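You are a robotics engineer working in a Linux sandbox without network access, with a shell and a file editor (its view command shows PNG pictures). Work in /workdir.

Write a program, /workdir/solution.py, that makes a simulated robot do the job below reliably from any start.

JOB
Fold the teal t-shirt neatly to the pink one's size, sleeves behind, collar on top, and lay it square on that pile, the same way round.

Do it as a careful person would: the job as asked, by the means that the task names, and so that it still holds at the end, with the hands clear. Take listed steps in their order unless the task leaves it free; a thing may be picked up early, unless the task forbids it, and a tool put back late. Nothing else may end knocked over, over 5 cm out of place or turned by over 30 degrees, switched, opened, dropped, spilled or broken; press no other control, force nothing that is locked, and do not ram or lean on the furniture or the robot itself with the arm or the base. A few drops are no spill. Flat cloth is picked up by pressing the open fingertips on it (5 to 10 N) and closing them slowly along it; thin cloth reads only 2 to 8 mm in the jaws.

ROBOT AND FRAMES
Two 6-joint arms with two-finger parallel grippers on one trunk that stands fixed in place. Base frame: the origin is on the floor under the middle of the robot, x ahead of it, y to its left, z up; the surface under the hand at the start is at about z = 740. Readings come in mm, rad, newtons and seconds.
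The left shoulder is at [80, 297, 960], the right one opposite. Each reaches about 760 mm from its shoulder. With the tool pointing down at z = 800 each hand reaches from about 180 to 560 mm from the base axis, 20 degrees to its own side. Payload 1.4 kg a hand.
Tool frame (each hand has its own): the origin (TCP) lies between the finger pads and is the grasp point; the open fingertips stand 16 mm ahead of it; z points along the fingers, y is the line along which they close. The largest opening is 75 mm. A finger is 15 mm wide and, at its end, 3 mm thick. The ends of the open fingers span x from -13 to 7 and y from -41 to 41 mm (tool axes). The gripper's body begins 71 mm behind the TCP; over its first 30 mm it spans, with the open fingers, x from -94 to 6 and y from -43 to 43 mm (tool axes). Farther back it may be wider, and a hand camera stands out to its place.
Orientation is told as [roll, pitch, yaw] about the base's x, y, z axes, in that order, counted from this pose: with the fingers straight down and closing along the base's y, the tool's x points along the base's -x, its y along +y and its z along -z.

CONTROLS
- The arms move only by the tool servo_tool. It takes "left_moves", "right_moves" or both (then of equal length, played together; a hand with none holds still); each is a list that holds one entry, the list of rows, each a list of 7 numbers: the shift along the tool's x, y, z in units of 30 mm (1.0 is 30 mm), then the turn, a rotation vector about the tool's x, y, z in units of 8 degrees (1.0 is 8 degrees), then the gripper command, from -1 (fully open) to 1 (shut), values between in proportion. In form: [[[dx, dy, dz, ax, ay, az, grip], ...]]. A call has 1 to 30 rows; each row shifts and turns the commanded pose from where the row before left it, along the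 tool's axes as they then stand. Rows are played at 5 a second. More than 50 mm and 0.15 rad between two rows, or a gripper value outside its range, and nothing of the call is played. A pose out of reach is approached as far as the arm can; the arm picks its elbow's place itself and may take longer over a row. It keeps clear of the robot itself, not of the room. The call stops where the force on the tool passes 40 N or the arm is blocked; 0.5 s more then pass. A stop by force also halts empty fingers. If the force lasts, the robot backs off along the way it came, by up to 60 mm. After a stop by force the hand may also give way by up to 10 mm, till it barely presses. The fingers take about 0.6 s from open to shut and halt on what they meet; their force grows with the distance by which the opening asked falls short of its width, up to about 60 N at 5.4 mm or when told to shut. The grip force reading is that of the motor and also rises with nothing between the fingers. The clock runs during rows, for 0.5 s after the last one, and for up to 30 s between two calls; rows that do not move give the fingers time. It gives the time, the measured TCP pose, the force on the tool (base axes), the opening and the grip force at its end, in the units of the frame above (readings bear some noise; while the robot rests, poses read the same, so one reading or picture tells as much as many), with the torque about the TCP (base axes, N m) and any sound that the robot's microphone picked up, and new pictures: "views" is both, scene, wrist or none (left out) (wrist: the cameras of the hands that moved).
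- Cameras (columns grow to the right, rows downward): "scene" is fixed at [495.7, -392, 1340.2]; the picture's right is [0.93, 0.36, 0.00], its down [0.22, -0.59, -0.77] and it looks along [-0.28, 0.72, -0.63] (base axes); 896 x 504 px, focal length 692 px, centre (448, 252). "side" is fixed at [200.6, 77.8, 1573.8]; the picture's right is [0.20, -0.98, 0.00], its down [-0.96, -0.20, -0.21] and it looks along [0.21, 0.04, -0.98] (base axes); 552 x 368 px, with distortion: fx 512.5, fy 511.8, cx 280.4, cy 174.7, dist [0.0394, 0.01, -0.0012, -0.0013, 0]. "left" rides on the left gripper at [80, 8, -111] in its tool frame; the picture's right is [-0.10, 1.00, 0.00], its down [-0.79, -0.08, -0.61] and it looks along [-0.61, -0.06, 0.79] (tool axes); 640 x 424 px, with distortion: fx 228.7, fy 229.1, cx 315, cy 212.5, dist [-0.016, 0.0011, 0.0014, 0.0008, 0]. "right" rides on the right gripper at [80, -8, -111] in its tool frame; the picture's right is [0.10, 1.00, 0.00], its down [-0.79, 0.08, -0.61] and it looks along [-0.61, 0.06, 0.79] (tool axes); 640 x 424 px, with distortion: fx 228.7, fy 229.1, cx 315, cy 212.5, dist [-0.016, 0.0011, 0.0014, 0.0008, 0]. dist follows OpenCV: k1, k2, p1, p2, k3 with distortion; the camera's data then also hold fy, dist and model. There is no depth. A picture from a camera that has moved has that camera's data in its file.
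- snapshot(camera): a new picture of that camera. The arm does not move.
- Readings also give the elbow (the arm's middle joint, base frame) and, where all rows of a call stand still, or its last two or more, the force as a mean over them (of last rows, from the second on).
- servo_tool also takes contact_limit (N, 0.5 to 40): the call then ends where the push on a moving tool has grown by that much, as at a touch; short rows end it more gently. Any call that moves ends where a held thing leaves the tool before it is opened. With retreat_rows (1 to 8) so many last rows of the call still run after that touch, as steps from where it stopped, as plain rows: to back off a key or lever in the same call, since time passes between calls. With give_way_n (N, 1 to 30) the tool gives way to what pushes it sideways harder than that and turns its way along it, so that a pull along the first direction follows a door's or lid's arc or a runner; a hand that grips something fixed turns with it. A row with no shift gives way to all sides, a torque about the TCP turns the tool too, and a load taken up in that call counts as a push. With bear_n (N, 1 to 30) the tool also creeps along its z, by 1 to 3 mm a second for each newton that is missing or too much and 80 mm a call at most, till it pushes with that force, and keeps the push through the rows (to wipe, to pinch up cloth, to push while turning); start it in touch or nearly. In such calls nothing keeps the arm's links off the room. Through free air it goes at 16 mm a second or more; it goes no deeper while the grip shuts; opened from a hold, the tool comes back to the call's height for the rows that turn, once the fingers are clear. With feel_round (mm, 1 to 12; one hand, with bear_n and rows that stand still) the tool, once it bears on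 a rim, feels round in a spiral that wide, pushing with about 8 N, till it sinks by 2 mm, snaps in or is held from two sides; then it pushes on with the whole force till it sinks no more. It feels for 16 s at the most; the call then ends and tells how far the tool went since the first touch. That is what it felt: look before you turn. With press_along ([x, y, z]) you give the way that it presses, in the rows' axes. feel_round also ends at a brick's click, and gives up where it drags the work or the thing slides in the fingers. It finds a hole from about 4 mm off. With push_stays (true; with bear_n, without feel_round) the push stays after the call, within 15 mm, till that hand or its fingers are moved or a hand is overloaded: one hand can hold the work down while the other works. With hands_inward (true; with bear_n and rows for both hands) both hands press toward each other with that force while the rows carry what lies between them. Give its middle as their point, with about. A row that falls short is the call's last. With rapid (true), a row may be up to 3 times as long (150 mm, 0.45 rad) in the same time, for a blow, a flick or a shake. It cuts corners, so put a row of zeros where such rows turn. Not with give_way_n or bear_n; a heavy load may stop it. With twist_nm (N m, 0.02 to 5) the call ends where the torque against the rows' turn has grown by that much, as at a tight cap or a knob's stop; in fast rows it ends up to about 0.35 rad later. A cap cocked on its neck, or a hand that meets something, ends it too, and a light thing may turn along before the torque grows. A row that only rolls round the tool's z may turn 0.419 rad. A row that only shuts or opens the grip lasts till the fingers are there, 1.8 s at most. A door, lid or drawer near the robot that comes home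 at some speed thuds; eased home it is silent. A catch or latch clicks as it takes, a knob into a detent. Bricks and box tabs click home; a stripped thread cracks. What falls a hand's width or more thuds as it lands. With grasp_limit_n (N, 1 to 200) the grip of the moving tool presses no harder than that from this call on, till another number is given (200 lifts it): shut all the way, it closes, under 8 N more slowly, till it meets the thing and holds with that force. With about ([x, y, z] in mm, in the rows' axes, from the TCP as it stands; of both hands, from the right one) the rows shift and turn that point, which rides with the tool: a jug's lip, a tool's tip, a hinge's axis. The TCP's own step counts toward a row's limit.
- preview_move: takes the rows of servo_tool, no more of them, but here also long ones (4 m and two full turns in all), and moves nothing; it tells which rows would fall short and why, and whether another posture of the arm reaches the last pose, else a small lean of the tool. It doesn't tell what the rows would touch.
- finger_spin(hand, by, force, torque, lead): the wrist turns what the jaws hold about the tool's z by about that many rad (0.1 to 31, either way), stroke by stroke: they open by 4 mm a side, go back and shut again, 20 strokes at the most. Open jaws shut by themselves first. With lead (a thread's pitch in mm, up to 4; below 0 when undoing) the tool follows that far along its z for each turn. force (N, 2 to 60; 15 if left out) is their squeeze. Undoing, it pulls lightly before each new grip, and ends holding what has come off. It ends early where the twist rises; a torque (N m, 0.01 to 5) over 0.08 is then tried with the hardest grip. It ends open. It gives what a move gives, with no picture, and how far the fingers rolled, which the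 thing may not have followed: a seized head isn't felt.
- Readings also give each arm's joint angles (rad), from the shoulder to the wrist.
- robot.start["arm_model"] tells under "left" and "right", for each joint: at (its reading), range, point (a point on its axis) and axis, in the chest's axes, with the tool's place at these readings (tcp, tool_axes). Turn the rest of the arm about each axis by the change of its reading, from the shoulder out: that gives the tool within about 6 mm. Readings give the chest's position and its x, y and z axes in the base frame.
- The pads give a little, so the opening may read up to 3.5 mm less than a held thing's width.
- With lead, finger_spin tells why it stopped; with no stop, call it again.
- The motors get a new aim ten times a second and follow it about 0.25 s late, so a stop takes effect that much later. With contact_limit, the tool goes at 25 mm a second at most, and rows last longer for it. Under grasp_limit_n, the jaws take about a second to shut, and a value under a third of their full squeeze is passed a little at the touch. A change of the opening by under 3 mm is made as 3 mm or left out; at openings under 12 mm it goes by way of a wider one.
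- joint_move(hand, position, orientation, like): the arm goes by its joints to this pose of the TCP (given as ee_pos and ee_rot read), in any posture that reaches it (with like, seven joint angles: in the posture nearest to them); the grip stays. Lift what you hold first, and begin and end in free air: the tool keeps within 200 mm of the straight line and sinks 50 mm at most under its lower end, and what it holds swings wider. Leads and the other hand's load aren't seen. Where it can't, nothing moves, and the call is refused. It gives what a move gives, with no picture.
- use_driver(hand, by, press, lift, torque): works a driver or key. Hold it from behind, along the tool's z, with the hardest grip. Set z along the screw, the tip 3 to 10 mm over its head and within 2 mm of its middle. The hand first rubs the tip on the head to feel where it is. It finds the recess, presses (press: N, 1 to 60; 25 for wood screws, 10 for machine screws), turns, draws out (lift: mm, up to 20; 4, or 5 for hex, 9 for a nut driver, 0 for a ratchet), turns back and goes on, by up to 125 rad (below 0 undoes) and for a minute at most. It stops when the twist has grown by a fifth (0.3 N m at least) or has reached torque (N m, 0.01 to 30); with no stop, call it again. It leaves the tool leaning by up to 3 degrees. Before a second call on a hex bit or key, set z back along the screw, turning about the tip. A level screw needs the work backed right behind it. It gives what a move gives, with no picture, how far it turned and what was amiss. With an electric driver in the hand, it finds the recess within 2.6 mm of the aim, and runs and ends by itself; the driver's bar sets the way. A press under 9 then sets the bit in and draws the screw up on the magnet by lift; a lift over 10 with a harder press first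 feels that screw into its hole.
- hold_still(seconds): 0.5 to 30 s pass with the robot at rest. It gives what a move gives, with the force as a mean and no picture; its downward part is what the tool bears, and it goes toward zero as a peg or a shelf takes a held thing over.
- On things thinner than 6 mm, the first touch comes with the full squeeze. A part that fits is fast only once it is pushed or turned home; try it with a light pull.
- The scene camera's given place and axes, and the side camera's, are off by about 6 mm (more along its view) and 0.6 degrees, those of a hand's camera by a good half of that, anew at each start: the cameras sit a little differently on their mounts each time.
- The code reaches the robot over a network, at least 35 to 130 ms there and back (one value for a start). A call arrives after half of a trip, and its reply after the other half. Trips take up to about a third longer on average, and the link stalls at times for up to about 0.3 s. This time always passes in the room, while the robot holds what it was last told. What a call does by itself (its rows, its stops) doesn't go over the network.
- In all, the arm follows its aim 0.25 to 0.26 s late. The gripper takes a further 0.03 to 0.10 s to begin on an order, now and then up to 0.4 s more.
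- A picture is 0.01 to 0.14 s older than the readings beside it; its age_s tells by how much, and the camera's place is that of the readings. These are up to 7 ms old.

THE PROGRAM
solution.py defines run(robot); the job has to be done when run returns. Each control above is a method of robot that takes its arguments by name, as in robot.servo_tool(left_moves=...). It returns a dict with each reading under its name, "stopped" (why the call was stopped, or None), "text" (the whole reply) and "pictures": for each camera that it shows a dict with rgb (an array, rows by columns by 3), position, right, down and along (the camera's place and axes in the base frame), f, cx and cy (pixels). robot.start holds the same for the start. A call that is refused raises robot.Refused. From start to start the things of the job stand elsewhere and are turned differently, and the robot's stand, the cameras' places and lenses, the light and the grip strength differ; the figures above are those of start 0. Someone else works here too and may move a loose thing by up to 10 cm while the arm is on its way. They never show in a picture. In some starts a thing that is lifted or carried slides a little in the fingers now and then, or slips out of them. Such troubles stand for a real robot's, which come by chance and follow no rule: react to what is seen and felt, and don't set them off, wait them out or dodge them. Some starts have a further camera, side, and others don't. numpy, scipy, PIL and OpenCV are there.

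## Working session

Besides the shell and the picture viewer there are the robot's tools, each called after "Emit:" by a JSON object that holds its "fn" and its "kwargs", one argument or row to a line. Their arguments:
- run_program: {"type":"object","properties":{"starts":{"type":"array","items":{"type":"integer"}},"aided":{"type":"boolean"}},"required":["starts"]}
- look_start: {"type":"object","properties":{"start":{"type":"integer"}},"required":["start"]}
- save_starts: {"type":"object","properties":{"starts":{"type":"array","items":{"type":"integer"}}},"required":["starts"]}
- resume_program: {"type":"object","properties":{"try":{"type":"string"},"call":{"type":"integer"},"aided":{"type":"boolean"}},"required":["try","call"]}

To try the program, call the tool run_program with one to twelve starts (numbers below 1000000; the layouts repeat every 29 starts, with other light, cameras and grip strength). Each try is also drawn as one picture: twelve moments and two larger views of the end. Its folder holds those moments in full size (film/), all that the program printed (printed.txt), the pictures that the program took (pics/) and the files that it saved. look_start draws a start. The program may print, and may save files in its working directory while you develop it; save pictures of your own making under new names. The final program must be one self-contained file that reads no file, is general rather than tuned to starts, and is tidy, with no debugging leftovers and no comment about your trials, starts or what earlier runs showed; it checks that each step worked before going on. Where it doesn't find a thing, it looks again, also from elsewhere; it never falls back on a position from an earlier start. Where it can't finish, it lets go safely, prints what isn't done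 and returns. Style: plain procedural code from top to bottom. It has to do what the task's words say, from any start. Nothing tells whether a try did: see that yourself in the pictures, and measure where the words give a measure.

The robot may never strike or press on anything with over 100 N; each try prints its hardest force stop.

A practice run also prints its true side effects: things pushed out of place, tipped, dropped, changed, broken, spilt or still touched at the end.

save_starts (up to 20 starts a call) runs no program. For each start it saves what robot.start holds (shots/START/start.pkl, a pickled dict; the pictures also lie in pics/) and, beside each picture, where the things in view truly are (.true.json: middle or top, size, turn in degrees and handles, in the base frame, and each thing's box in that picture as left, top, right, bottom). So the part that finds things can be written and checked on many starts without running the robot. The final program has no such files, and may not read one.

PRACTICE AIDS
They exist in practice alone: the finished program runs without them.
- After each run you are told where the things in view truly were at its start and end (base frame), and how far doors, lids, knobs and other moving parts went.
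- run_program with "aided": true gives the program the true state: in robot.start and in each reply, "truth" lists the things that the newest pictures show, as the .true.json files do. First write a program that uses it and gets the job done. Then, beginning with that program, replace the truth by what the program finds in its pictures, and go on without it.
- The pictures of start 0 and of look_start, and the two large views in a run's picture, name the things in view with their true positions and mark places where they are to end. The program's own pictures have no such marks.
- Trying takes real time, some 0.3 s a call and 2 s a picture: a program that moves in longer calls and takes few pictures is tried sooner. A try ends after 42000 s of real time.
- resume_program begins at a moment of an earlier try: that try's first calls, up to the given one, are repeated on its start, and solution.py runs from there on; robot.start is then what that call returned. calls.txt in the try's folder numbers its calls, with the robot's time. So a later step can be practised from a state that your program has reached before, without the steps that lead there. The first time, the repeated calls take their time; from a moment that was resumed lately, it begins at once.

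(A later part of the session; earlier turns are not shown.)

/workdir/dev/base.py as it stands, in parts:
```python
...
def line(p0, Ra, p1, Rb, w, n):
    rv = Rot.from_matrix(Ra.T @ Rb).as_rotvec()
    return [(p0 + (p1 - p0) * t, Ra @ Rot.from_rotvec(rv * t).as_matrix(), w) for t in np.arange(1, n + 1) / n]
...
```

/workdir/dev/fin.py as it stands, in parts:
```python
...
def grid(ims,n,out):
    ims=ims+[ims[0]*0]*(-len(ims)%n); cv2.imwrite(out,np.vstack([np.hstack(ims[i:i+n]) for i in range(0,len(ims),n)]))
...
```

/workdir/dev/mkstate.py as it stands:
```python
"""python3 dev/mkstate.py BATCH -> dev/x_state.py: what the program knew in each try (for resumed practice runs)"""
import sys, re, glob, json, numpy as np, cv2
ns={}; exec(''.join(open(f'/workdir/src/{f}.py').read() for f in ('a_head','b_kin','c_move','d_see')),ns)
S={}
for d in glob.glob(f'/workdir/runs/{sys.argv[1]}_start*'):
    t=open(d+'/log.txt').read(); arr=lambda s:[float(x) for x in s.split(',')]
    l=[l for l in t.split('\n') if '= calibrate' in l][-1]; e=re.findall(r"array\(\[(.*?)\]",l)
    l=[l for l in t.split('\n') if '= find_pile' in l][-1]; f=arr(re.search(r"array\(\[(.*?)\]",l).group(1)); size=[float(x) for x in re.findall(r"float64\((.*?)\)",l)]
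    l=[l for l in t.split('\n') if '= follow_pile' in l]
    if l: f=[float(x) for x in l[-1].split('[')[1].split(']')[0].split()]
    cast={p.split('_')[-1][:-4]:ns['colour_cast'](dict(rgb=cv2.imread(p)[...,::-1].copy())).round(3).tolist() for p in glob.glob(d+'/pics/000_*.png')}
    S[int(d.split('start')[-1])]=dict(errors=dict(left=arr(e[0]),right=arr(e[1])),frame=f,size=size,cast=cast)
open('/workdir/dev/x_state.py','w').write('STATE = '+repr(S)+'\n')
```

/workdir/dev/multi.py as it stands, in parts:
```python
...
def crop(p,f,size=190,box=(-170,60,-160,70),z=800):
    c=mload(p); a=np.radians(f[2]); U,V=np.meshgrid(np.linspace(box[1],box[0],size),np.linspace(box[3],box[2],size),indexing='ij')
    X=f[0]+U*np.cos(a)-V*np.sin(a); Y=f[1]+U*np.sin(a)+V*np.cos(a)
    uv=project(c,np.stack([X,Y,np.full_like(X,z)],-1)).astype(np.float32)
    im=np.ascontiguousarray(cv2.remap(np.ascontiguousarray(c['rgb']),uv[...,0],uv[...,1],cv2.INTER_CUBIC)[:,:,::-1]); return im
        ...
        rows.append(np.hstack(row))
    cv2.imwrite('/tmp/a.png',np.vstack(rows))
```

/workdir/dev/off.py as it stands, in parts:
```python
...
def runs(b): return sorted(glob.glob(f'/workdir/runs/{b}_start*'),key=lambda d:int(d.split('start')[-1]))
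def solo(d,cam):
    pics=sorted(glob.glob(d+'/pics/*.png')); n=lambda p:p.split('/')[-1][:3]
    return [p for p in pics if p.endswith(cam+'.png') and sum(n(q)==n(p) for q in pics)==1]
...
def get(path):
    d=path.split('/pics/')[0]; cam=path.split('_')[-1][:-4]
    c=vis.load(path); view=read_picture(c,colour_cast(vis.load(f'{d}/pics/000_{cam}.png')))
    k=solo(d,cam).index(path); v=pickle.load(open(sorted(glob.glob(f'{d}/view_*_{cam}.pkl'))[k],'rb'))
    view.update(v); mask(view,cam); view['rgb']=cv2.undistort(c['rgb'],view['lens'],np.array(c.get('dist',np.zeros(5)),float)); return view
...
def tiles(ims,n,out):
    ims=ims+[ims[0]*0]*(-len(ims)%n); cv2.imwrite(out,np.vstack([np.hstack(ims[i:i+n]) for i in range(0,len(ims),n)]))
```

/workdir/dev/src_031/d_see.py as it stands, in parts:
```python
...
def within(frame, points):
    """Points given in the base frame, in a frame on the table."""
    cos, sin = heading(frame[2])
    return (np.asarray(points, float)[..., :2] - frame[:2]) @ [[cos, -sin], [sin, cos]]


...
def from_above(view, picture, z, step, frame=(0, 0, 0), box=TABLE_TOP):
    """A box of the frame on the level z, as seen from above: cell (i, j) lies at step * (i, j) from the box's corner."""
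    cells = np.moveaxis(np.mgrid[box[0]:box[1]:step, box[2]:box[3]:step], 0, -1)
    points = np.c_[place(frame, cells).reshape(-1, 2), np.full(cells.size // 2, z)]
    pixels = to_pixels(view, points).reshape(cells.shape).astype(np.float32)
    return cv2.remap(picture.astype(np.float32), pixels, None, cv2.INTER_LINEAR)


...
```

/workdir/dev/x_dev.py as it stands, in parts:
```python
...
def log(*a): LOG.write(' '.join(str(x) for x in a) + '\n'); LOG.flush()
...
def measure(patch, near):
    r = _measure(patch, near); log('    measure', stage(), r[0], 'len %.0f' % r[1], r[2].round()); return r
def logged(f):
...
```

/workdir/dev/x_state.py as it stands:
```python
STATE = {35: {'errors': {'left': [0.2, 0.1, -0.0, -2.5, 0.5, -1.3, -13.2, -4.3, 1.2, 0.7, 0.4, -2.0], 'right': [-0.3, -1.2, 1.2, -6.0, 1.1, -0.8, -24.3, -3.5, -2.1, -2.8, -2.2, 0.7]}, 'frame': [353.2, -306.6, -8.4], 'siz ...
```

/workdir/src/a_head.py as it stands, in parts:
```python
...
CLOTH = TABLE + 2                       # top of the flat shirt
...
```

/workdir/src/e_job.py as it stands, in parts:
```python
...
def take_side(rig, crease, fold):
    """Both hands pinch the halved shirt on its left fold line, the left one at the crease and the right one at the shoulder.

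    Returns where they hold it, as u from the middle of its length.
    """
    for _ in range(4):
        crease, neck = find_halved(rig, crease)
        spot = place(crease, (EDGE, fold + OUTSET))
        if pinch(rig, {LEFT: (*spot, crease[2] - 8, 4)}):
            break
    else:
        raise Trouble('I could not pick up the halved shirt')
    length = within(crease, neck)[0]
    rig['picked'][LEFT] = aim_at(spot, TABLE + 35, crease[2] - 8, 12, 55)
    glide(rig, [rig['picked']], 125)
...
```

Emit:
{"fn": "run_program", "kwargs": {
  "starts": [88,99,114,96,101,92,109,107,90,100,106,113]
}}

```text
start 88: the program ran to its end; ended at 209 s after 122 calls; force stops 0; side effects: none; picture: runs/032_start88/film.png
truly, at the start (base frame, mm): teal t-shirt middle [432.0, 127.0, 742.0], its own corners (two of the hem, then the upper outer ends) [[169.0, 304.0, 742.0], [176.0, -61.0, 743.0], [565.0, -145.0, 743.0], [553.0, 404.0, 743.0]], the middle of its top edge [656.0, 132.0, 742.0], 100% lying open; folded pink t-shirt middle [324.0, -346.0, 771.0], turned -90.0 degrees; folded grey t-shirt middle [321.0, -343.0, 750.0], turned -92.0 degrees
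truly, at the end (base frame, mm): teal t-shirt middle [320.0, -343.0, 792.0], its own corners (two of the hem, then the upper outer ends) [[408.0, -309.0, 783.0], [388.0, -326.0, 783.0], [355.0, -335.0, 782.0], [356.0, -351.0, 790.0]], the middle of its top edge [444.0, -298.0, 782.0], 33% lying open; folded pink t-shirt middle [324.0, -346.0, 771.0], turned -90.0 degrees; folded grey t-shirt middle [321.0, -343.0, 750.0], turned -92.0 degrees
truly, parts that move: white card box inner wall turns from 90 (shut) to 0 (open) degrees: 0 at the start, 0 to 0 on the way, 0 at the end; white card box wall top turns from 90 (shut) to 0 (open) degrees: 0 at the start, 0 to 0 on the way, 0 at the end; white card box front wall turns from 90 (shut) to 0 (open) degrees: -0 at the start, -0 to -0 on the way, -0 at the end; white card box left front ear turns from 90 (shut) to 0 (open) degrees: 0 at the start, 0 to 0 on the way, -0 at the end; white card box left side turns from 90 (shut) to 0 (open) degrees: 0 at the start, 0 to 0 on the way, -0 at the end; white card box back wall turns from 90 (shut) to 0 (open) degrees: -0 at the start, -0 to -0 on the way, -0 at the end; white card box left back ear turns from 90 (shut) to 0 (open) degrees: 0 at the start, 0 to 0 on the way, -0 at the end; white card box right front ear turns from 90 (shut) to 0 (open) degrees: 0 at the start, 0 to 0 on the way, -0 at the end
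Its far, left, near and right edges lie 10, 9, 18 and -5 mm beyond those of the pink shirt; its collar is 22 mm off the middle.
Its far, left, near and right edges lie 23, -2, 17 and 23 mm beyond those of the pink shirt; its collar is 38 mm off the middle.
Its far, left, near and right edges lie 21, 0, 16 and 25 mm beyond those of the pink shirt; its collar is 36 mm off the middle.
Not done: it is not of the pink shirt's size; it does not lie on the pile edge to edge; the collar is not in the middle.

start 99: the program ran to its end; ended at 212 s after 126 calls; force stops 0; side effects: none; picture: runs/032_start99/film.png
truly, at the start (base frame, mm): teal t-shirt middle [447.0, 95.0, 742.0], its own corners (two of the hem, then the upper outer ends) [[187.0, 277.0, 742.0], [187.0, -87.0, 743.0], [574.0, -180.0, 743.0], [574.0, 369.0, 743.0]], the middle of its top edge [671.0, 95.0, 742.0], 100% lying open; folded pink t-shirt middle [310.0, -290.0, 771.0], turned -90.0 degrees; folded grey t-shirt middle [307.0, -287.0, 750.0], turned -93.0 degrees
truly, at the end (base frame, mm): teal t-shirt middle [309.0, -289.0, 791.0], its own corners (two of the hem, then the upper outer ends) [[419.0, -214.0, 783.0], [422.0, -338.0, 783.0], [328.0, -270.0, 784.0], [355.0, -270.0, 782.0]], the middle of its top edge [423.0, -273.0, 789.0], 32% lying open; folded pink t-shirt middle [310.0, -289.0, 771.0], turned -91.0 degrees; folded grey t-shirt middle [307.0, -287.0, 750.0], turned -93.0 degrees
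truly, parts that move: white card box inner wall turns from 90 (shut) to 0 (open) degrees: 0 at the start, 0 to 0 on the way, 0 at the end; white card box wall top turns from 90 (shut) to 0 (open) degrees: 0 at the start, 0 to 0 on the way, 0 at the end; white card box front wall turns from 90 (shut) to 0 (open) degrees: -0 at the start, -0 to -0 on the way, -0 at the end; white card box left front ear turns from 90 (shut) to 0 (open) degrees: 0 at the start, 0 to 0 on the way, 0 at the end; white card box left side turns from 90 (shut) to 0 (open) degrees: 0 at the start, 0 to 0 on the way, 0 at the end; white card box left back ear turns from 90 (shut) to 0 (open) degrees: 0 at the start, 0 to 0 on the way, 0 at the end; white card box back wall turns from 90 (shut) to 0 (open) degrees: -0 at the start, -0 to -0 on the way, -0 at the end; white card box right front ear turns from 90 (shut) to 0 (open) degrees: 0 at the start, 0 to 0 on the way, 0 at the end
Its far, left, near and right edges lie 10, 6, -1 and 0 mm beyond those of the pink shirt; its collar is -3 mm off the middle.
Its far, left, near and right edges lie 15, 5, -1 and 12 mm beyond those of the pink shirt; its collar is -3 mm off the middle.
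Its far, left, near and right edges lie 13, 12, -1 and 12 mm beyond those of the pink shirt; its collar is 3 mm off the middle.
Not done: it is not of the pink shirt's size.

start 114: the program ran to its end; ended at 216 s after 123 calls; force stops 0; side effects: none; picture: runs/032_start114/film.png
truly, at the start (base frame, mm): teal t-shirt middle [545.0, 167.0, 742.0], its own corners (two of the hem, then the upper outer ends) [[285.0, 349.0, 742.0], [285.0, -15.0, 743.0], [672.0, -108.0, 742.0], [672.0, 441.0, 743.0]], the middle of its top edge [769.0, 167.0, 742.0], 100% lying open; folded pink t-shirt middle [463.0, -305.0, 771.0], turned -89.0 degrees; folded grey t-shirt middle [460.0, -301.0, 750.0], turned -92.0 degrees
truly, at the end (base frame, mm): teal t-shirt middle [460.0, -297.0, 792.0], its own corners (two of the hem, then the upper outer ends) [[577.0, -214.0, 783.0], [566.0, -314.0, 783.0], [483.0, -267.0, 782.0], [495.0, -301.0, 787.0]], the middle of its top edge [576.0, -273.0, 788.0], 30% lying open; folded pink t-shirt middle [463.0, -304.0, 771.0], turned -89.0 degrees; folded grey t-shirt middle [460.0, -301.0, 750.0], turned -92.0 degrees
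truly, parts that move: white card box inner wall turns from 90 (shut) to 0 (open) degrees: 0 at the start, 0 to 0 on the way, 0 at the end; white card box right front ear turns from 90 (shut) to 0 (open) degrees: 0 at the start, 0 to 0 on the way, 0 at the end; white card box wall top turns from 90 (shut) to 0 (open) degrees: 0 at the start, 0 to 0 on the way, 0 at the end; white card box right side turns from 90 (shut) to 0 (open) degrees: 0 at the start, 0 to 0 on the way, 0 at the end; white card box front wall turns from 90 (shut) to 0 (open) degrees: -0 at the start, -0 to -0 on the way, -0 at the end; white card box right back ear turns from 90 (shut) to 0 (open) degrees: 0 at the start, 0 to 0 on the way, 0 at the end; white card box left front ear turns from 90 (shut) to 0 (open) degrees: 0 at the start, 0 to 0 on the way, 0 at the end; white card box back wall turns from 90 (shut) to 0 (open) degrees: -0 at the start, -0 to -0 on the way, -0 at the end
Its far, left, near and right edges lie 20, 5, -2 and -15 mm beyond those of the pink shirt; its collar is 14 mm off the middle.
Its far, left, near and right edges lie 23, 11, -5 and 0 mm beyond those of the pink shirt; its collar is 14 mm off the middle.
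Its far, left, near and right edges lie 20, 20, -3 and 0 mm beyond those of the pink shirt; its collar is 24 mm off the middle.
Done: the teal t-shirt lies folded on the pile.

start 96: the program ran to its end; ended at 220 s after 122 calls; force stops 0; side effects: none; picture: runs/032_start96/film.png
truly, at the start (base frame, mm): teal t-shirt middle [485.0, 133.0, 742.0], its own corners (two of the hem, then the upper outer ends) [[212.0, 296.0, 742.0], [240.0, -68.0, 743.0], [632.0, -131.0, 743.0], [591.0, 417.0, 743.0]], the middle of its top edge [708.0, 150.0, 742.0], 100% lying open; folded pink t-shirt middle [391.0, -296.0, 771.0], turned -102.0 degrees; folded grey t-shirt middle [389.0, -296.0, 750.0], turned -105.0 degrees
truly, at the end (base frame, mm): teal t-shirt middle [384.0, -282.0, 789.0], its own corners (two of the hem, then the upper outer ends) [[498.0, -251.0, 783.0], [485.0, -361.0, 783.0], [382.0, -275.0, 783.0], [422.0, -279.0, 782.0]], the middle of its top edge [505.0, -291.0, 787.0], 33% lying open; folded pink t-shirt middle [390.0, -295.0, 771.0], turned -102.0 degrees; folded grey t-shirt middle [389.0, -296.0, 750.0], turned -105.0 degrees
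truly, parts that move: white card box right front ear turns from 90 (shut) to 0 (open) degrees: 0 at the start, 0 to 0 on the way, 0 at the end; white card box inner wall turns from 90 (shut) to 0 (open) degrees: 0 at the start, 0 to 0 on the way, 0 at the end; white card box wall top turns from 90 (shut) to 0 (open) degrees: 0 at the start, 0 to 0 on the way, 0 at the end; white card box front wall turns from 90 (shut) to 0 (open) degrees: -0 at the start, -0 to -0 on the way, -0 at the end; white card box right side turns from 90 (shut) to 0 (open) degrees: 0 at the start, 0 to 0 on the way, 0 at the end; white card box left front ear turns from 90 (shut) to 0 (open) degrees: 0 at the start, 0 to 0 on the way, 0 at the end; white card box left side turns from 90 (shut) to 0 (open) degrees: 0 at the start, 0 to 0 on the way, 0 at the end; white card box back wall turns from 90 (shut) to 0 (open) degrees: -0 at the start, -0 to -0 on the way, -0 at the end
Its far, left, near and right edges lie 16, 7, -5 and -10 mm beyond those of the pink shirt; its collar is 8 mm off the middle.
Its far, left, near and right edges lie 20, 19, -5 and 17 mm beyond those of the pink shirt; its collar is 16 mm off the middle.
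Its far, left, near and right edges lie 17, 21, 2 and 17 mm beyond those of the pink shirt; its collar is 19 mm off the middle.
Not done: it is not of the pink shirt's size.

start 101: the program ran to its end; ended at 212 s after 122 calls; force stops 0; side effects: none; picture: runs/032_start101/film.png
truly, at the start (base frame, mm): teal t-shirt middle [472.0, 151.0, 742.0], its own corners (two of the hem, then the upper outer ends) [[218.0, 340.0, 742.0], [207.0, -24.0, 743.0], [591.0, -127.0, 743.0], [607.0, 421.0, 743.0]], the middle of its top edge [696.0, 144.0, 742.0], 100% lying open; folded pink t-shirt middle [374.0, -306.0, 771.0], turned -81.0 degrees; folded grey t-shirt middle [374.0, -296.0, 750.0], turned -83.0 degrees
truly, at the end (base frame, mm): teal t-shirt middle [370.0, -301.0, 792.0], its own corners (two of the hem, then the upper outer ends) [[459.0, -234.0, 783.0], [490.0, -321.0, 783.0], [380.0, -272.0, 782.0], [407.0, -285.0, 784.0]], the middle of its top edge [487.0, -273.0, 786.0], 31% lying open; folded pink t-shirt middle [374.0, -306.0, 771.0], turned -80.0 degrees; folded grey t-shirt middle [374.0, -296.0, 750.0], turned -83.0 degrees
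truly, parts that move: white card box inner wall turns from 90 (shut) to 0 (open) degrees: 0 at the start, 0 to 0 on the way, 0 at the end; white card box wall top turns from 90 (shut) to 0 (open) degrees: 0 at the start, 0 to 0 on the way, 0 at the end; white card box front wall turns from 90 (shut) to 0 (open) degrees: -0 at the start, -0 to -0 on the way, -0 at the end; white card box left front ear turns from 90 (shut) to 0 (open) degrees: 0 at the start, 0 to 0 on the way, 0 at the end; white card box left side turns from 90 (shut) to 0 (open) degrees: 0 at the start, 0 to 0 on the way, 0 at the end; white card box left back ear turns from 90 (shut) to 0 (open) degrees: 0 at the start, 0 to 0 on the way, 0 at the end; white card box right front ear turns from 90 (shut) to 0 (open) degrees: 0 at the start, 0 to 0 on the way, 0 at the end; white card box right side turns from 90 (shut) to 0 (open) degrees: 0 at the start, 0 to 0 on the way, 0 at the end
Its far, left, near and right edges lie 11, 3, -3 and -5 mm beyond those of the pink shirt; its collar is -2 mm off the middle.
Its far, left, near and right edges lie 23, 9, -4 and 4 mm beyond those of the pink shirt; its collar is -2 mm off the middle.
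Its far, left, near and right edges lie 23, 12, -3 and 5 mm beyond those of the pink shirt; its collar is 4 mm off the middle.
Done: the teal t-shirt lies folded on the pile.

start 92: the program ran to its end; ended at 212 s after 122 calls; force stops 0; side effects: none; picture: runs/032_start92/film.png
truly, at the start (base frame, mm): teal t-shirt middle [447.0, 95.0, 742.0], its own corners (two of the hem, then the upper outer ends) [[187.0, 277.0, 742.0], [187.0, -87.0, 743.0], [574.0, -180.0, 743.0], [574.0, 369.0, 743.0]], the middle of its top edge [671.0, 95.0, 742.0], 100% lying open; folded pink t-shirt middle [339.0, -323.0, 771.0], turned -100.0 degrees; folded grey t-shirt middle [337.0, -326.0, 750.0], turned -103.0 degrees
truly, at the end (base frame, mm): teal t-shirt middle [341.0, -321.0, 792.0], its own corners (two of the hem, then the upper outer ends) [[456.0, -258.0, 783.0], [460.0, -391.0, 779.0], [360.0, -294.0, 782.0], [382.0, -324.0, 784.0]], the middle of its top edge [457.0, -330.0, 788.0], 30% lying open; folded pink t-shirt middle [339.0, -323.0, 771.0], turned -100.0 degrees; folded grey t-shirt middle [337.0, -326.0, 750.0], turned -103.0 degrees
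truly, parts that move: white card box inner wall turns from 90 (shut) to 0 (open) degrees: 0 at the start, 0 to 0 on the way, 0 at the end; white card box wall top turns from 90 (shut) to 0 (open) degrees: 0 at the start, 0 to 0 on the way, 0 at the end; white card box front wall turns from 90 (shut) to 0 (open) degrees: -0 at the start, -0 to -0 on the way, -0 at the end; white card box left front ear turns from 90 (shut) to 0 (open) degrees: 0 at the start, 0 to 0 on the way, 0 at the end; white card box left side turns from 90 (shut) to 0 (open) degrees: 0 at the start, 0 to 0 on the way, 0 at the end; white card box left back ear turns from 90 (shut) to 0 (open) degrees: 0 at the start, 0 to 0 on the way, 0 at the end; white card box back wall turns from 90 (shut) to 0 (open) degrees: -0 at the start, -0 to -0 on the way, -0 at the end; white card box right front ear turns from 90 (shut) to 0 (open) degrees: 0 at the start, 0 to 0 on the way, 0 at the end
Its far, left, near and right edges lie 15, 3, -8 and 8 mm beyond those of the pink shirt; its collar is -1 mm off the middle.
Its far, left, near and right edges lie 26, 11, -11 and 12 mm beyond those of the pink shirt; its collar is 0 mm off the middle.
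Its far, left, near and right edges lie 24, 11, -8 and 12 mm beyond those of the pink shirt; its collar is 2 mm off the middle.
Done: the teal t-shirt lies folded on the pile.

start 109: the program ran to its end; ended at 217 s after 123 calls; force stops 0; side effects: none; picture: runs/032_start109/film.png
truly, at the start (base frame, mm): teal t-shirt middle [483.0, 137.0, 742.0], its own corners (two of the hem, then the upper outer ends) [[241.0, 342.0, 742.0], [208.0, -21.0, 743.0], [585.0, -148.0, 742.0], [634.0, 399.0, 742.0]], the middle of its top edge [706.0, 117.0, 742.0], 100% lying open; folded pink t-shirt middle [335.0, -330.0, 771.0], turned -81.0 degrees; folded grey t-shirt middle [335.0, -321.0, 750.0], turned -84.0 degrees
truly, at the end (base frame, mm): teal t-shirt middle [330.0, -323.0, 791.0], its own corners (two of the hem, then the upper outer ends) [[430.0, -227.0, 783.0], [449.0, -331.0, 783.0], [327.0, -289.0, 782.0], [384.0, -288.0, 783.0]], the middle of its top edge [445.0, -297.0, 788.0], 30% lying open; folded pink t-shirt middle [335.0, -330.0, 771.0], turned -81.0 degrees; folded grey t-shirt middle [335.0, -321.0, 750.0], turned -84.0 degrees
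truly, parts that move: white card box inner wall turns from 90 (shut) to 0 (open) degrees: 0 at the start, 0 to 0 on the way, 0 at the end; white card box wall top turns from 90 (shut) to 0 (open) degrees: 0 at the start, 0 to 0 on the way, 0 at the end; white card box front wall turns from 90 (shut) to 0 (open) degrees: -0 at the start, -0 to -0 on the way, -0 at the end; white card box left front ear turns from 90 (shut) to 0 (open) degrees: 0 at the start, 0 to 0 on the way, 0 at the end; white card box left side turns from 90 (shut) to 0 (open) degrees: 0 at the start, 0 to 0 on the way, 0 at the end; white card box left back ear turns from 90 (shut) to 0 (open) degrees: 0 at the start, 0 to 0 on the way, 0 at the end; white card box back wall turns from 90 (shut) to 0 (open) degrees: -0 at the start, -0 to -0 on the way, -0 at the end; white card box right front ear turns from 90 (shut) to 0 (open) degrees: 0 at the start, 0 to 0 on the way, 0 at the end
Its far, left, near and right edges lie -1, 3, 14 and -8 mm beyond those of the pink shirt; its collar is -8 mm off the middle.
Its far, left, near and right edges lie 17, 12, -5 and 2 mm beyond those of the pink shirt; its collar is 2 mm off the middle.
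Its far, left, near and right edges lie 17, 14, -6 and 4 mm beyond those of the pink shirt; its collar is 2 mm off the middle.
Done: the teal t-shirt lies folded on the pile.

start 107: the program ran to its end; ended at 227 s after 123 calls; force stops 0; side effects: none; picture: runs/032_start107/film.png
truly, at the start (base frame, mm): teal t-shirt middle [487.0, 140.0, 742.0], its own corners (two of the hem, then the upper outer ends) [[233.0, 330.0, 742.0], [222.0, -35.0, 743.0], [606.0, -139.0, 743.0], [622.0, 410.0, 743.0]], the middle of its top edge [711.0, 133.0, 742.0], 100% lying open; folded pink t-shirt middle [441.0, -340.0, 771.0], turned -86.0 degrees; folded grey t-shirt middle [440.0, -334.0, 750.0], turned -89.0 degrees
truly, at the end (base frame, mm): teal t-shirt middle [438.0, -329.0, 792.0], its own corners (two of the hem, then the upper outer ends) [[533.0, -266.0, 783.0], [554.0, -357.0, 783.0], [445.0, -289.0, 782.0], [478.0, -325.0, 786.0]], the middle of its top edge [552.0, -305.0, 785.0], 30% lying open; folded pink t-shirt middle [441.0, -340.0, 771.0], turned -86.0 degrees; folded grey t-shirt middle [440.0, -334.0, 750.0], turned -89.0 degrees
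truly, parts that move: white card box inner wall turns from 90 (shut) to 0 (open) degrees: 0 at the start, 0 to 0 on the way, 0 at the end; white card box wall top turns from 90 (shut) to 0 (open) degrees: 0 at the start, 0 to 0 on the way, 0 at the end; white card box front wall turns from 90 (shut) to 0 (open) degrees: -0 at the start, -0 to -0 on the way, -0 at the end; white card box left front ear turns from 90 (shut) to 0 (open) degrees: 0 at the start, 0 to 0 on the way, 0 at the end; white card box left side turns from 90 (shut) to 0 (open) degrees: 0 at the start, 0 to 0 on the way, 0 at the end; white card box back wall turns from 90 (shut) to 0 (open) degrees: -0 at the start, -0 to -0 on the way, -0 at the end; white card box left back ear turns from 90 (shut) to 0 (open) degrees: 0 at the start, 0 to 0 on the way, 0 at the end; white card box right front ear turns from 90 (shut) to 0 (open) degrees: 0 at the start, 0 to 0 on the way, 0 at the end
Its far, left, near and right edges lie 25, 8, 0 and -24 mm beyond those of the pink shirt; its collar is 14 mm off the middle.
Its far, left, near and right edges lie 16, 7, -2 and 1 mm beyond those of the pink shirt; its collar is 6 mm off the middle.
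Its far, left, near and right edges lie 16, 21, 3 and 1 mm beyond those of the pink shirt; its collar is 12 mm off the middle.
Done: the teal t-shirt lies folded on the pile.

start 90: the simulator could not run this start; take another

start 100: the program ran to its end; ended at 232 s after 135 calls; force stops 0; side effects: none; picture: runs/032_start100/film.png
truly, at the start (base frame, mm): teal t-shirt middle [473.0, 185.0, 742.0], its own corners (two of the hem, then the upper outer ends) [[210.0, 363.0, 742.0], [217.0, -2.0, 743.0], [605.0, -87.0, 743.0], [595.0, 461.0, 743.0]], the middle of its top edge [697.0, 189.0, 742.0], 100% lying open; folded pink t-shirt middle [500.0, -288.0, 771.0], turned -84.0 degrees; folded grey t-shirt middle [500.0, -281.0, 750.0], turned -86.0 degrees
truly, at the end (base frame, mm): teal t-shirt middle [501.0, -273.0, 795.0], its own corners (two of the hem, then the upper outer ends) [[599.0, -187.0, 783.0], [600.0, -260.0, 793.0], [531.0, -214.0, 782.0], [547.0, -267.0, 795.0]], the middle of its top edge [611.0, -245.0, 789.0], 28% lying open; folded pink t-shirt middle [500.0, -288.0, 771.0], turned -84.0 degrees; folded grey t-shirt middle [500.0, -281.0, 750.0], turned -86.0 degrees; white card box inner wall middle [363.0, -438.0, 741.0], turned to 0.0 degrees (shut 90.0, open 0.0)
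truly, parts that move: white card box inner wall turns from 90 (shut) to 0 (open) degrees: 0 at the start, 0 to 0 on the way, 0 at the end; white card box right front ear turns from 90 (shut) to 0 (open) degrees: 0 at the start, 0 to 0 on the way, 0 at the end; white card box wall top turns from 90 (shut) to 0 (open) degrees: 0 at the start, 0 to 0 on the way, 0 at the end; white card box front wall turns from 90 (shut) to 0 (open) degrees: -0 at the start, -0 to -0 on the way, -0 at the end; white card box right side turns from 90 (shut) to 0 (open) degrees: 0 at the start, 0 to 0 on the way, 0 at the end; white card box left front ear turns from 90 (shut) to 0 (open) degrees: 0 at the start, 0 to 0 on the way, 0 at the end; white card box right back ear turns from 90 (shut) to 0 (open) degrees: 0 at the start, 0 to 0 on the way, 0 at the end; white card box left side turns from 90 (shut) to 0 (open) degrees: 0 at the start, 0 to 0 on the way, 0 at the end
Its far, left, near and right edges lie 12, 2, -3 and -12 mm beyond those of the pink shirt; its collar is -8 mm off the middle.
Its far, left, near and right edges lie 26, 13, -3 and -15 mm beyond those of the pink shirt; its collar is 17 mm off the middle.
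Its far, left, near and right edges lie 22, 13, -4 and -11 mm beyond those of the pink shirt; its collar is 20 mm off the middle.
Done: the teal t-shirt lies folded on the pile.

start 106: the program ran to its end; ended at 207 s after 122 calls; force stops 0; side effects: none; picture: runs/032_start106/film.png
truly, at the start (base frame, mm): teal t-shirt middle [447.0, 95.0, 742.0], its own corners (two of the hem, then the upper outer ends) [[187.0, 277.0, 742.0], [187.0, -87.0, 743.0], [574.0, -180.0, 743.0], [574.0, 369.0, 743.0]], the middle of its top edge [671.0, 95.0, 742.0], 100% lying open; folded pink t-shirt middle [335.0, -276.0, 771.0], turned -100.0 degrees; folded grey t-shirt middle [333.0, -279.0, 750.0], turned -102.0 degrees
truly, at the end (base frame, mm): teal t-shirt middle [326.0, -272.0, 795.0], its own corners (two of the hem, then the upper outer ends) [[438.0, -256.0, 783.0], [387.0, -268.0, 783.0], [345.0, -235.0, 782.0], [381.0, -260.0, 785.0]], the middle of its top edge [450.0, -267.0, 786.0], 31% lying open; folded pink t-shirt middle [335.0, -276.0, 771.0], turned -100.0 degrees; folded grey t-shirt middle [333.0, -279.0, 750.0], turned -102.0 degrees
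truly, parts that move: white card box inner wall turns from 90 (shut) to 0 (open) degrees: 0 at the start, 0 to 0 on the way, 0 at the end; white card box wall top turns from 90 (shut) to 0 (open) degrees: 0 at the start, 0 to 0 on the way, 0 at the end; white card box right front ear turns from 90 (shut) to 0 (open) degrees: 0 at the start, 0 to 0 on the way, 0 at the end; white card box front wall turns from 90 (shut) to 0 (open) degrees: -0 at the start, -0 to -0 on the way, -0 at the end; white card box left front ear turns from 90 (shut) to 0 (open) degrees: 0 at the start, 0 to 0 on the way, 0 at the end; white card box right side turns from 90 (shut) to 0 (open) degrees: 0 at the start, 0 to 0 on the way, 0 at the end; white card box left side turns from 90 (shut) to 0 (open) degrees: 0 at the start, 0 to 0 on the way, 0 at the end; white card box left back ear turns from 90 (shut) to 0 (open) degrees: 0 at the start, 0 to 0 on the way, 0 at the end
Its far, left, near and right edges lie 6, 0, 9 and 9 mm beyond those of the pink shirt; its collar is -5 mm off the middle.
Its far, left, near and right edges lie 14, 17, 9 and 15 mm beyond those of the pink shirt; its collar is 14 mm off the middle.
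Its far, left, near and right edges lie 14, 19, 9 and 17 mm beyond those of the pink shirt; its collar is 14 mm off the middle.
Not done: it is not of the pink shirt's size.

start 113: the simulator could not run this start; take another
```

```bash
cd /workdir; python3 dev/mkstate.py 032; cat > dev/tv2.py <<'E'
"""python3 dev/tv2.py BATCH names size: rectified views, the named ones side by side -> /tmp/a.png"""
import sys; sys.path.insert(0,'/workdir/dev')
from multi import *
exec(open('/workdir/dev/x_state.py').read())
size=int(sys.argv[3]); out=[]
for d in sorted(glob.glob(f'/workdir/runs/{sys.argv[1]}_start*'),key=lambda d:int(d.split('start')[-1])):
    s=int(d.split('start')[-1])
    if s not in STATE: continue
    for name in sys.argv[2].split(','):
      for p in sorted(glob.glob(f'{d}/m_*_{name}_right.png')):
        f=np.array(STATE[s]['frame'])
        im=crop(p,f,size,(-160,160,-160,160),795); k=size/320; cv2.rectangle(im,(int(53*k),int(39*k)),(int(267*k),int(281*k)),(255,255,255),1)
        cv2.putText(im,'%d (%d) %s'%(s,s%29,p.split('_')[-2]),(3,15),0,0.55,(0,255,255),2); out.append(im)
grid(out,1900//size,'/tmp/a.png')
E
ls runs | grep 032; python3 dev/tv2.py 032 i1,end 316; for d in runs/032_start*; do echo $d; grep -h "inspect i\|inspect end\|retake/pinch/shift\|retake/pinch/set" $d/log.txt | cut -c1-130;  grep -h widest $d/log.txt | tail -2 | cut -c16-23,60-; done
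```

```text
032_start100
032_start101
032_start106
032_start107
032_start109
032_start113
032_start114
032_start88
032_start90
032_start92
032_start96
032_start99
runs/032_start100
  = inspect i1 [0.42, 0.51, 0.34, 0.24, 0.29, 0.12] [ -3.9 -21.7  -7.6]
106 lay_on_pile/retake/pinch/set_f t=177.2 r [ 551.4 -186.5  782. ] [ -5. -11.  37.] F [ 3. -0.  7.] w 5.6 40.7 
107 lay_on_pile/retake/pinch/shift t=178.5 r [ 540.1 -185.9  811.4] [-2. -7. 37.] F [-4. -1. -2.] w 5.6 40.1 
  = inspect i2 [0.89, 1.04, 0.65, 0.46, 0.63, 0.08] [ -3.9 -15.3 -17.6]
  = inspect end [0.72, 0.88, 0.56, 0.31, 0.72, 0.13] [-14.6 -11.4 -12.4]
g -78.0 0] trim [0. 0. 0.]
g -78.0 0] trim [-2.3 20.   7.6]
runs/032_start101
  = inspect i1 [0.3, 0.46, 0.31, 0.29, 0.08, 3.34] [ -4.  -13.4  -0.8]
 93 lay_on_pile/retake/pinch/set_f t=155.2 r [ 437.5 -213.   787.5] [-3. -3. 36.] F [-0. -0. -0.] w 6.7 19.6 
 94 lay_on_pile/retake/pinch/shift t=156.3 r [ 433.5 -213.5  826.3] [-0. -2. 36.] F [-4. -1. -1.] w 6.7 19.0 
  = inspect i2 [0.76, 0.96, 0.46, 0.34, 0.08, 0.8] [-8.6  4.3  5.7]
  = inspect end [0.82, 0.96, 0.55, 0.29, 0.16, 0.3] [-9.8  5.1  5.7]
g -84.0 0, 0] trim [0. 0. 0.]
g -97.0 0, 0] trim [-2.4 13.4  0.8]
runs/032_start106
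  = inspect i1 [0.63, 0.39, 0.48, 0.39, 0.21, 0.34] [ 9.7  9.6 12.5]
 93 lay_on_pile/retake/pinch/set_f t=155.3 r [ 417.8 -198.3  780. ] [ 1. -1. 16.] F [ 1. -0.  8.] w 4.0 51.6 
 94 lay_on_pile/retake/pinch/shift t=156.7 r [ 410.2 -200.2  809.7] [ 2.  1. 16.] F [-2.  0. -2.] w 4.0 51.9 
  = inspect i2 [1.35, 0.72, 0.75, 0.57, 0.52, 0.2] [ 9.  15.1  2.9]
  = inspect end [1.48, 0.78, 0.67, 0.69, 0.52, 0.22] [ 9.  16.4  2.9]
g -84.0 0, 0] trim [0. 0. 0.]
g -74.0 0, 0] trim [  5.8  -9.6 -12.5]
runs/032_start107
  = inspect i1 [0.99, 1.02, 0.64, 0.42, 0.51, 0.12] [-15.9 -25.6 -19.7]
 93 lay_on_pile/retake/pinch/set_f t=167.9 r [ 513.7 -245.9  781.1] [-4. -1. 27.] F [ 2. -1.  6.] w 6.4 34.5 
 94 lay_on_pile/retake/pinch/shift t=169.1 r [ 504.5 -243.8  808.9] [-1.  2. 27.] F [-6. -1. -2.] w 6.2 33.3 
  = inspect i2 [0.54, 0.66, 0.58, 0.43, 0.22, 0.14] [ -9.3   1.3 -11. ]
  = inspect end [0.9, 0.85, 0.58, 0.42, 0.44, 0.12] [ -9.9   1.3 -11.2]
g -64.0 0] trim [0. 0. 0.]
g -68.0 0] trim [-9.5 20.  19.7]
runs/032_start109
  = inspect i1 [0.52, 0.58, 0.49, 0.43, 0.32, 0.33] [ 14.5 -14.3  -3.8]
 93 lay_on_pile/retake/pinch/set_f t=158.4 r [ 395.6 -237.4  781.2] [-2. -1. 34.] F [ 2. -0.  8.] w 5.7 42.7 
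 94 lay_on_pile/retake/pinch/shift t=159.8 r [ 385.7 -236.8  814.1] [ 2.  2. 34.] F [ 0.  0. -1.] w 5.7 41.4 
  = inspect i2 [0.58, 0.7, 0.39, 0.18, 0.07, 0.56] [-7.1  2.6 -0.3]
  = inspect end [0.76, 0.68, 0.45, 0.25, 0.07, 0.42] [-7.1  4.9  0.1]
g -64.0 -10, -6] trim [0. 0. 0.]
g -66.0 -6, -4] trim [ 8.7 14.3  3.8]
runs/032_start113
  = inspect i1 [0.46, 0.97, 0.39, 0.28, 0.07, 0.2] [-20.9  -3.   -0.6]
g -84.0 -4] trim [0. 0. 0.]
g -84.0 -4] trim [0. 0. 0.]
runs/032_start114
  = inspect i1 [0.7, 0.81, 0.26, 0.15, 0.5, 0.18] [ -2.8 -20.2 -10.9]
 93 lay_on_pile/retake/pinch/set_f t=162.8 r [ 527.5 -216.7  784.8] [-0. -3. 26.] F [2. 1. 7.] w 5.7 43.6 
 94 lay_on_pile/retake/pinch/shift t=163.9 r [ 520.9 -216.6  817.8] [ 1. -1. 26.] F [-6. -1. -1.] w 5.7 42.9 
  = inspect i2 [0.71, 0.93, 0.25, 0.19, 0.51, 0.6] [-10.9  -0.2  -2.8]
  = inspect end [0.84, 0.84, 0.26, 0.22, 0.89, 0.62] [-11.   -0.2  -2.8]
g -76.0 0] trim [0. 0. 0.]
g -78.0 0] trim [-1.7 20.  10.9]
runs/032_start88
  = inspect i1 [1.17, 0.75, 0.38, 0.22, 0.79, 0.7] [ 15.3  -5.7 -12.1]
 93 lay_on_pile/retake/pinch/set_f t=156.0 r [ 398.4 -260.   779.3] [ 1. -1. 27.] F [2. 0. 9.] w 4.2 41.1 
 94 lay_on_pile/retake/pinch/shift t=157.4 r [ 392.1 -261.4  811.5] [ 2.  0. 27.] F [ 0. -0. -2.] w 4.2 41.1 
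  = inspect i2 [1.65, 0.95, 0.56, 0.2, 1.38, 0.54] [17.3 23.6 11.8]
  = inspect end [1.53, 1.02, 0.56, 0.19, 1.31, 0.33] [15.4 25.6 13.9]
g -58.0 -4, 0] trim [0. 0. 0.]
g -62.0 -2, 0] trim [ 9.2  5.7 12.1]
runs/032_start90
runs/032_start92
  = inspect i1 [0.49, 0.64, 0.34, 0.25, 0.07, 0.69] [-8.1  8.6  7.4]
 93 lay_on_pile/retake/pinch/set_f t=159.8 r [ 426.9 -249.8  782.5] [-0.  1. 19.] F [ 2. -0.  8.] w 6.9 30.6 
 94 lay_on_pile/retake/pinch/shift t=161.2 r [ 418.3 -248.9  810.2] [ 2.  3. 19.] F [-0.  0. -1.] w 6.7 30.2 
  = inspect i2 [0.97, 1.04, 0.48, 0.52, 0.01, 0.46] [-13.4  12.6  10.7]
  = inspect end [0.98, 0.99, 0.4, 0.36, 0.09, 0.25] [-10.6  12.9  11.3]
g -84.0 0, 0] trim [0. 0. 0.]
g -75.0 0, 0] trim [-4.9 -8.6 -7.4]
runs/032_start96
  = inspect i1 [0.43, 0.65, 0.14, 0.13, 0.29, 0.2] [ -9.  -14.3  -5.2]
 93 lay_on_pile/retake/pinch/set_f t=158.3 r [ 480.3 -225.7  785.3] [ 1. -1. 15.] F [ 2. -0.  7.] w 6.3 34.3 
 94 lay_on_pile/retake/pinch/shift t=159.7 r [ 472.6 -224.9  811.8] [ 3.  2. 15.] F [ 0.  0. -1.] w 6.3 33.8 
  = inspect i2 [1.47, 0.84, 0.61, 0.53, 0.58, 0.22] [-11.4  17.6   4.4]
  = inspect end [1.57, 0.86, 0.67, 0.53, 0.71, 0.18] [-9.  17.6  2.5]
g -84.0 0, 0] trim [0. 0. 0.]
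g -98.0 , 0] trim [-5.4 14.3  5.2]
runs/032_start99
  = inspect i1 [0.34, 0.4, 0.33, 0.33, 0.14, 0.67] [-3.9 -1.1  3.4]
 97 lay_on_pile/retake/pinch/set_f t=159.4 r [ 385.5 -204.   783.9] [ 1.  3. 30.] F [0. 0. 2.] w 5.5 60.3 
 98 lay_on_pile/retake/pinch/shift t=160.6 r [ 378.8 -206.4  824.3] [ 2.  5. 30.] F [-2. -1. -2.] w 5.5 59.8 
  = inspect i2 [0.74, 0.64, 0.32, 0.09, 0.14, 0.18] [-3.6 12.7 12.8]
  = inspect end [1.02, 0.56, 0.37, 0.12, 0.13, 0.16] [-3.7 12.6 12.8]
g -84.0 0, 0] trim [0. 0. 0.]
g -85.0 0, 0] trim [-2.3  1.1 -3.4]
```

View /tmp/a.png

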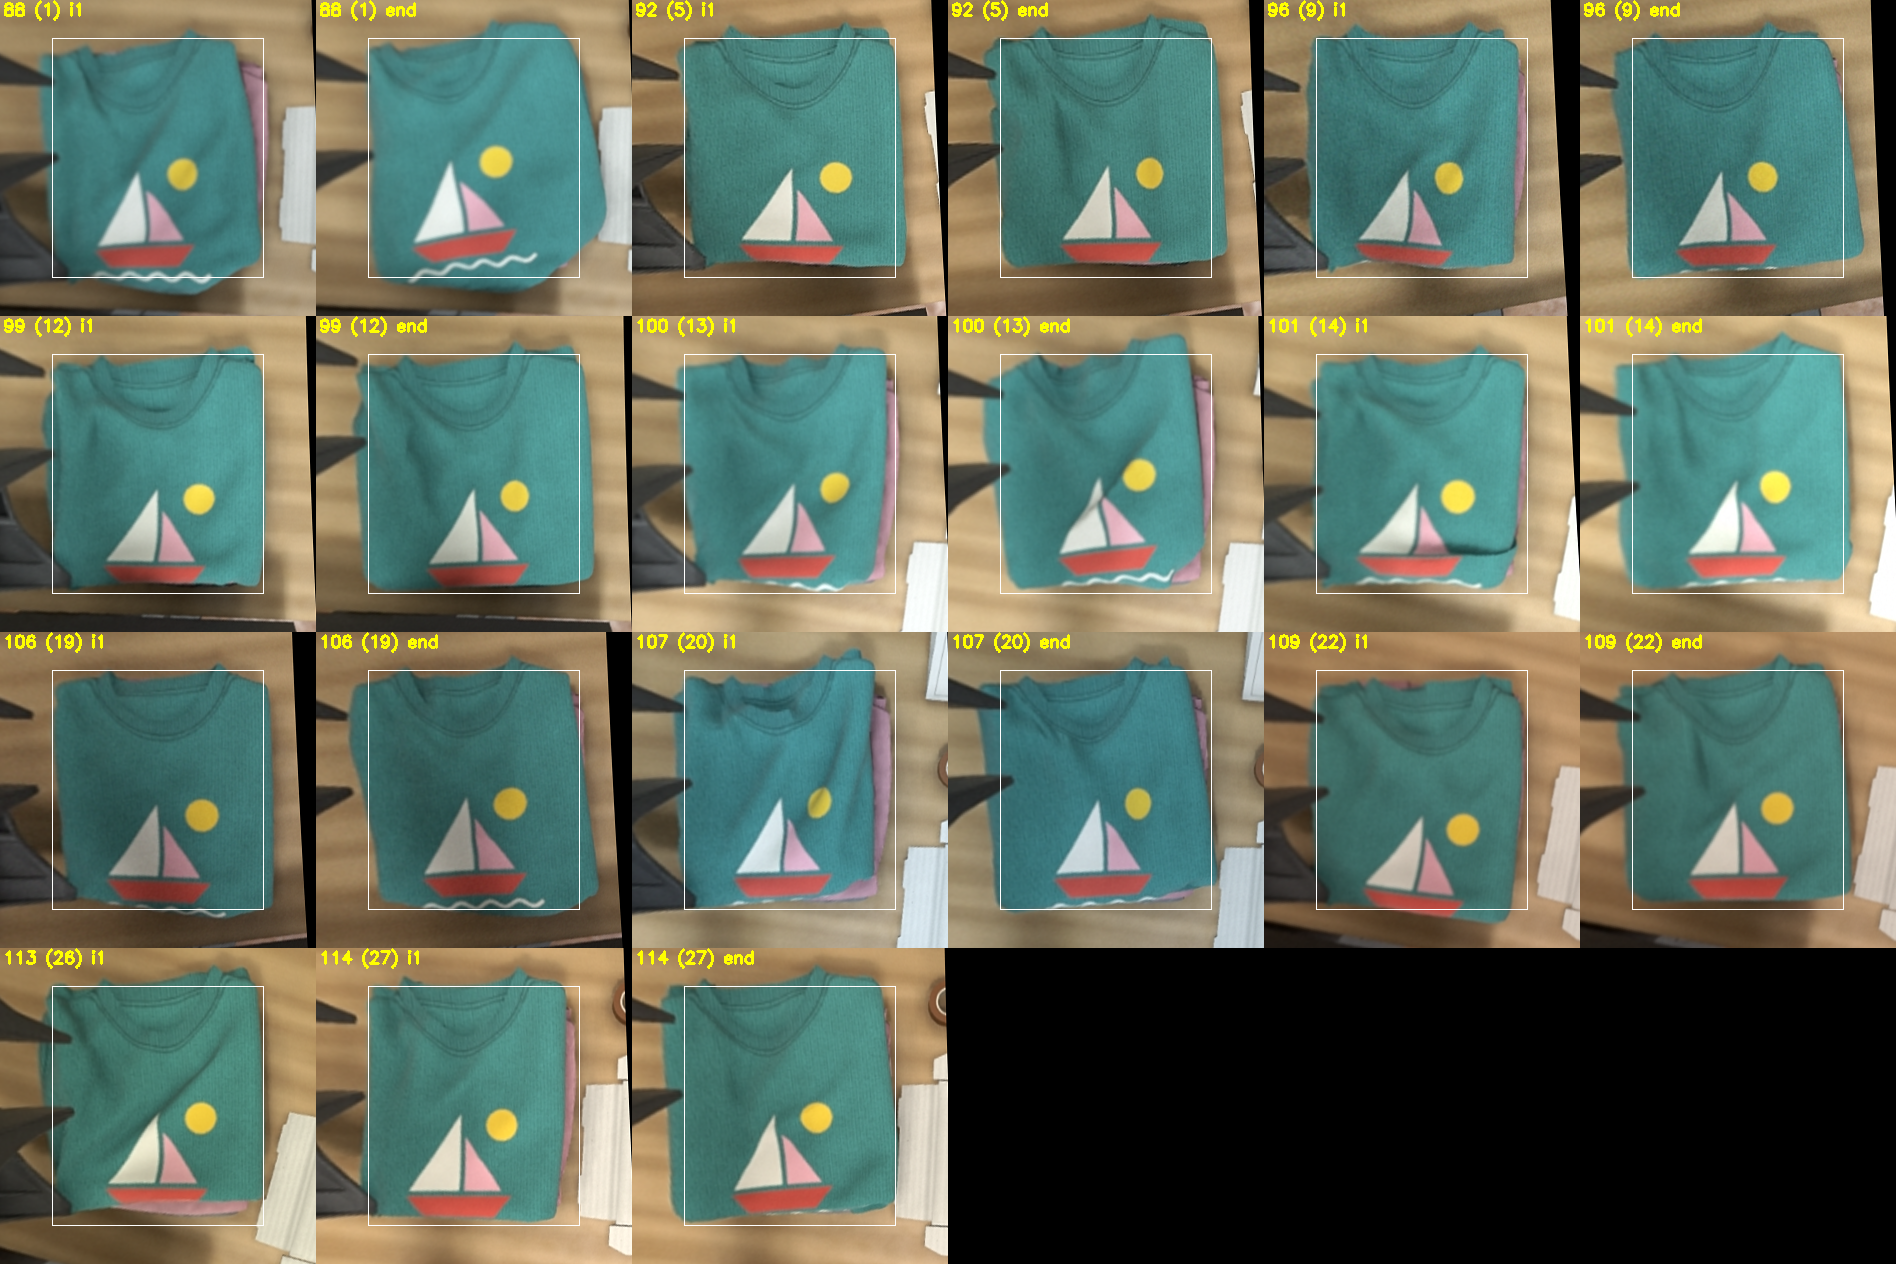

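```bash
cd /workdir; ls runs/032_start90 runs/032_start113 | head -60 | tr '\n' ' '; tail -5 runs/032_start90/log.txt | cut -c1-200; tail -6 runs/032_start113/log.txt | cut -c1-200; ls -la --time-style=full-iso runs/032_start*/log.txt | awk '{print $7,$9}'
```

```text
runs/032_start113: log.txt m_01_i1_right.pkl m_01_i1_right.png pics printed.txt solution.py view_001_scene.pkl view_003_left.pkl view_004_right.pkl view_007_left.pkl view_009_left.pkl view_011_left.pkl view_013_left.pkl view_015_left.pkl view_017_left.pkl view_020_right.pkl view_022_right.pkl view_024_right.pkl view_026_right.pkl view_028_right.pkl view_030_scene.pkl view_032_right.pkl view_034_right.pkl view_036_right.pkl view_038_left.pkl view_039_right.pkl view_040_scene.pkl view_042_scene.pkl view_055_left.pkl view_056_scene.pkl view_058_scene.pkl view_067_right.pkl view_068_scene.pkl view_070_scene.pkl view_077_left.pkl view_085_right.pkl view_087_right.pkl view_089_scene.pkl view_091_scene.pkl  runs/032_start90: log.txt pics printed.txt solution.py view_001_scene.pkl view_003_left.pkl view_004_right.pkl view_007_left.pkl view_009_left.pkl view_011_left.pkl view_013_left.pkl view_015_left.pkl view_017_left.pkl view_020_right.pkl view_022_right.pkl view_024_right.pkl view_026_right.pkl view_028_right.pkl  41 take_middle/pinch          t=62.0 l [439.5 347.  754. ] [  6.  -1. -77.] F [-1.  0.  0.] w 41.4 0.0 
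 41 take_middle/pinch          t=62.0 r [455.   39.1 756.5] [-1. -8. 74.] F [-6. -5. -1.] w 42.2 0.1 
 42 take_middle/pinch/bear     t=64.2 l [437.9 347.1 737.3] [  6.  -1. -77.] F [ 0. -0.  5.] w 41.4 0.1 
 43 take_middle/pinch/bear     t=66.5 r [449.8  35.3 738.2] [-1. -7. 74.] F [4. 3. 4.] w 42.2 0.1 
 44 take_middle/pinch/bear     t=71.3 l [438.2 349.  736.2] [  7.   0. -76.] F [ 1. -1.  9.] w 3.3 58.4 
 88 lay_on_pile/retake         t=147.3 r [ 416.2 -271.1  970. ] [-2. -2. 49.] F [-4. -1. -3.] w 22.1 0.1 
  grips {'right': array([ 408.4, -231.4,   40.1,    0. ])}
 90 lay_on_pile/retake/pinch   t=149.0 r [ 413.8 -231.5  837.3] [-1. -0. 40.] F [ 1. -1.  1.] w 42.1 0.1 
    stirred [0, 0, 0]
 92 lay_on_pile/retake/pinch   t=150.3 r [ 407.  -232.1  810.8] [ 0.  1. 40.] F [-4. -2.  1.] w 42.1 0.0 
 93 lay_on_pile/retake/pinch/bear t=152.4 r [ 405.6 -230.9  787. ] [ 0.  1. 40.] F [0. 0. 2.] w 42.1 0.1 
03:27:33.522874920 runs/032_start100/log.txt
03:23:14.974886531 runs/032_start101/log.txt
03:17:03.038903234 runs/032_start106/log.txt
03:29:54.882868572 runs/032_start107/log.txt
03:27:09.902875981 runs/032_start109/log.txt
02:49:21.706977843 runs/032_start113/log.txt
03:29:43.638869077 runs/032_start114/log.txt
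03:21:38.938890844 runs/032_start88/log.txt
01:44:23.411152911 runs/032_start90/log.txt
03:24:53.750882095 runs/032_start92/log.txt
03:29:06.010870766 runs/032_start96/log.txt
03:23:07.254886878 runs/032_start99/log.txt
```

```bash
cd /workdir; cat > /tmp/h.py <<'E'
import sys; sys.path.insert(0,'/workdir/dev')
from off import *
ims=[]
for d in runs(sys.argv[1]):
    t=open(d+'/log.txt').read(); l=[l for l in t.split('\n') if '= find_halved' in l]
    if not l: continue
    A=[np.array([float(x) for x in a.split(',')]) for a in re.findall(r"array\(\[(.*?)\]",l[-1])]
    ps=solo(d,'left'); v=get(ps[-2]); f=A[0]
    im=np.dstack([from_above(v,v['rgb'][...,c],CLOTH+4,1,f,(-40,300,-300,300)) for c in (2,1,0)])[::-1,::-1].clip(0,255).astype(np.uint8).copy()
    for u in (0,215,250): cv2.line(im,(0,300-u),(600,300-u),(255,255,255),1)
    cv2.putText(im,d.split('start')[-1]+' len %.0f'%within(f,A[1])[0],(4,18),0,0.6,(0,255,255),2); ims.append(im)
tiles(ims,3,'/tmp/a.png')
E
python3 /tmp/h.py 032
```

```text
(no output)
```

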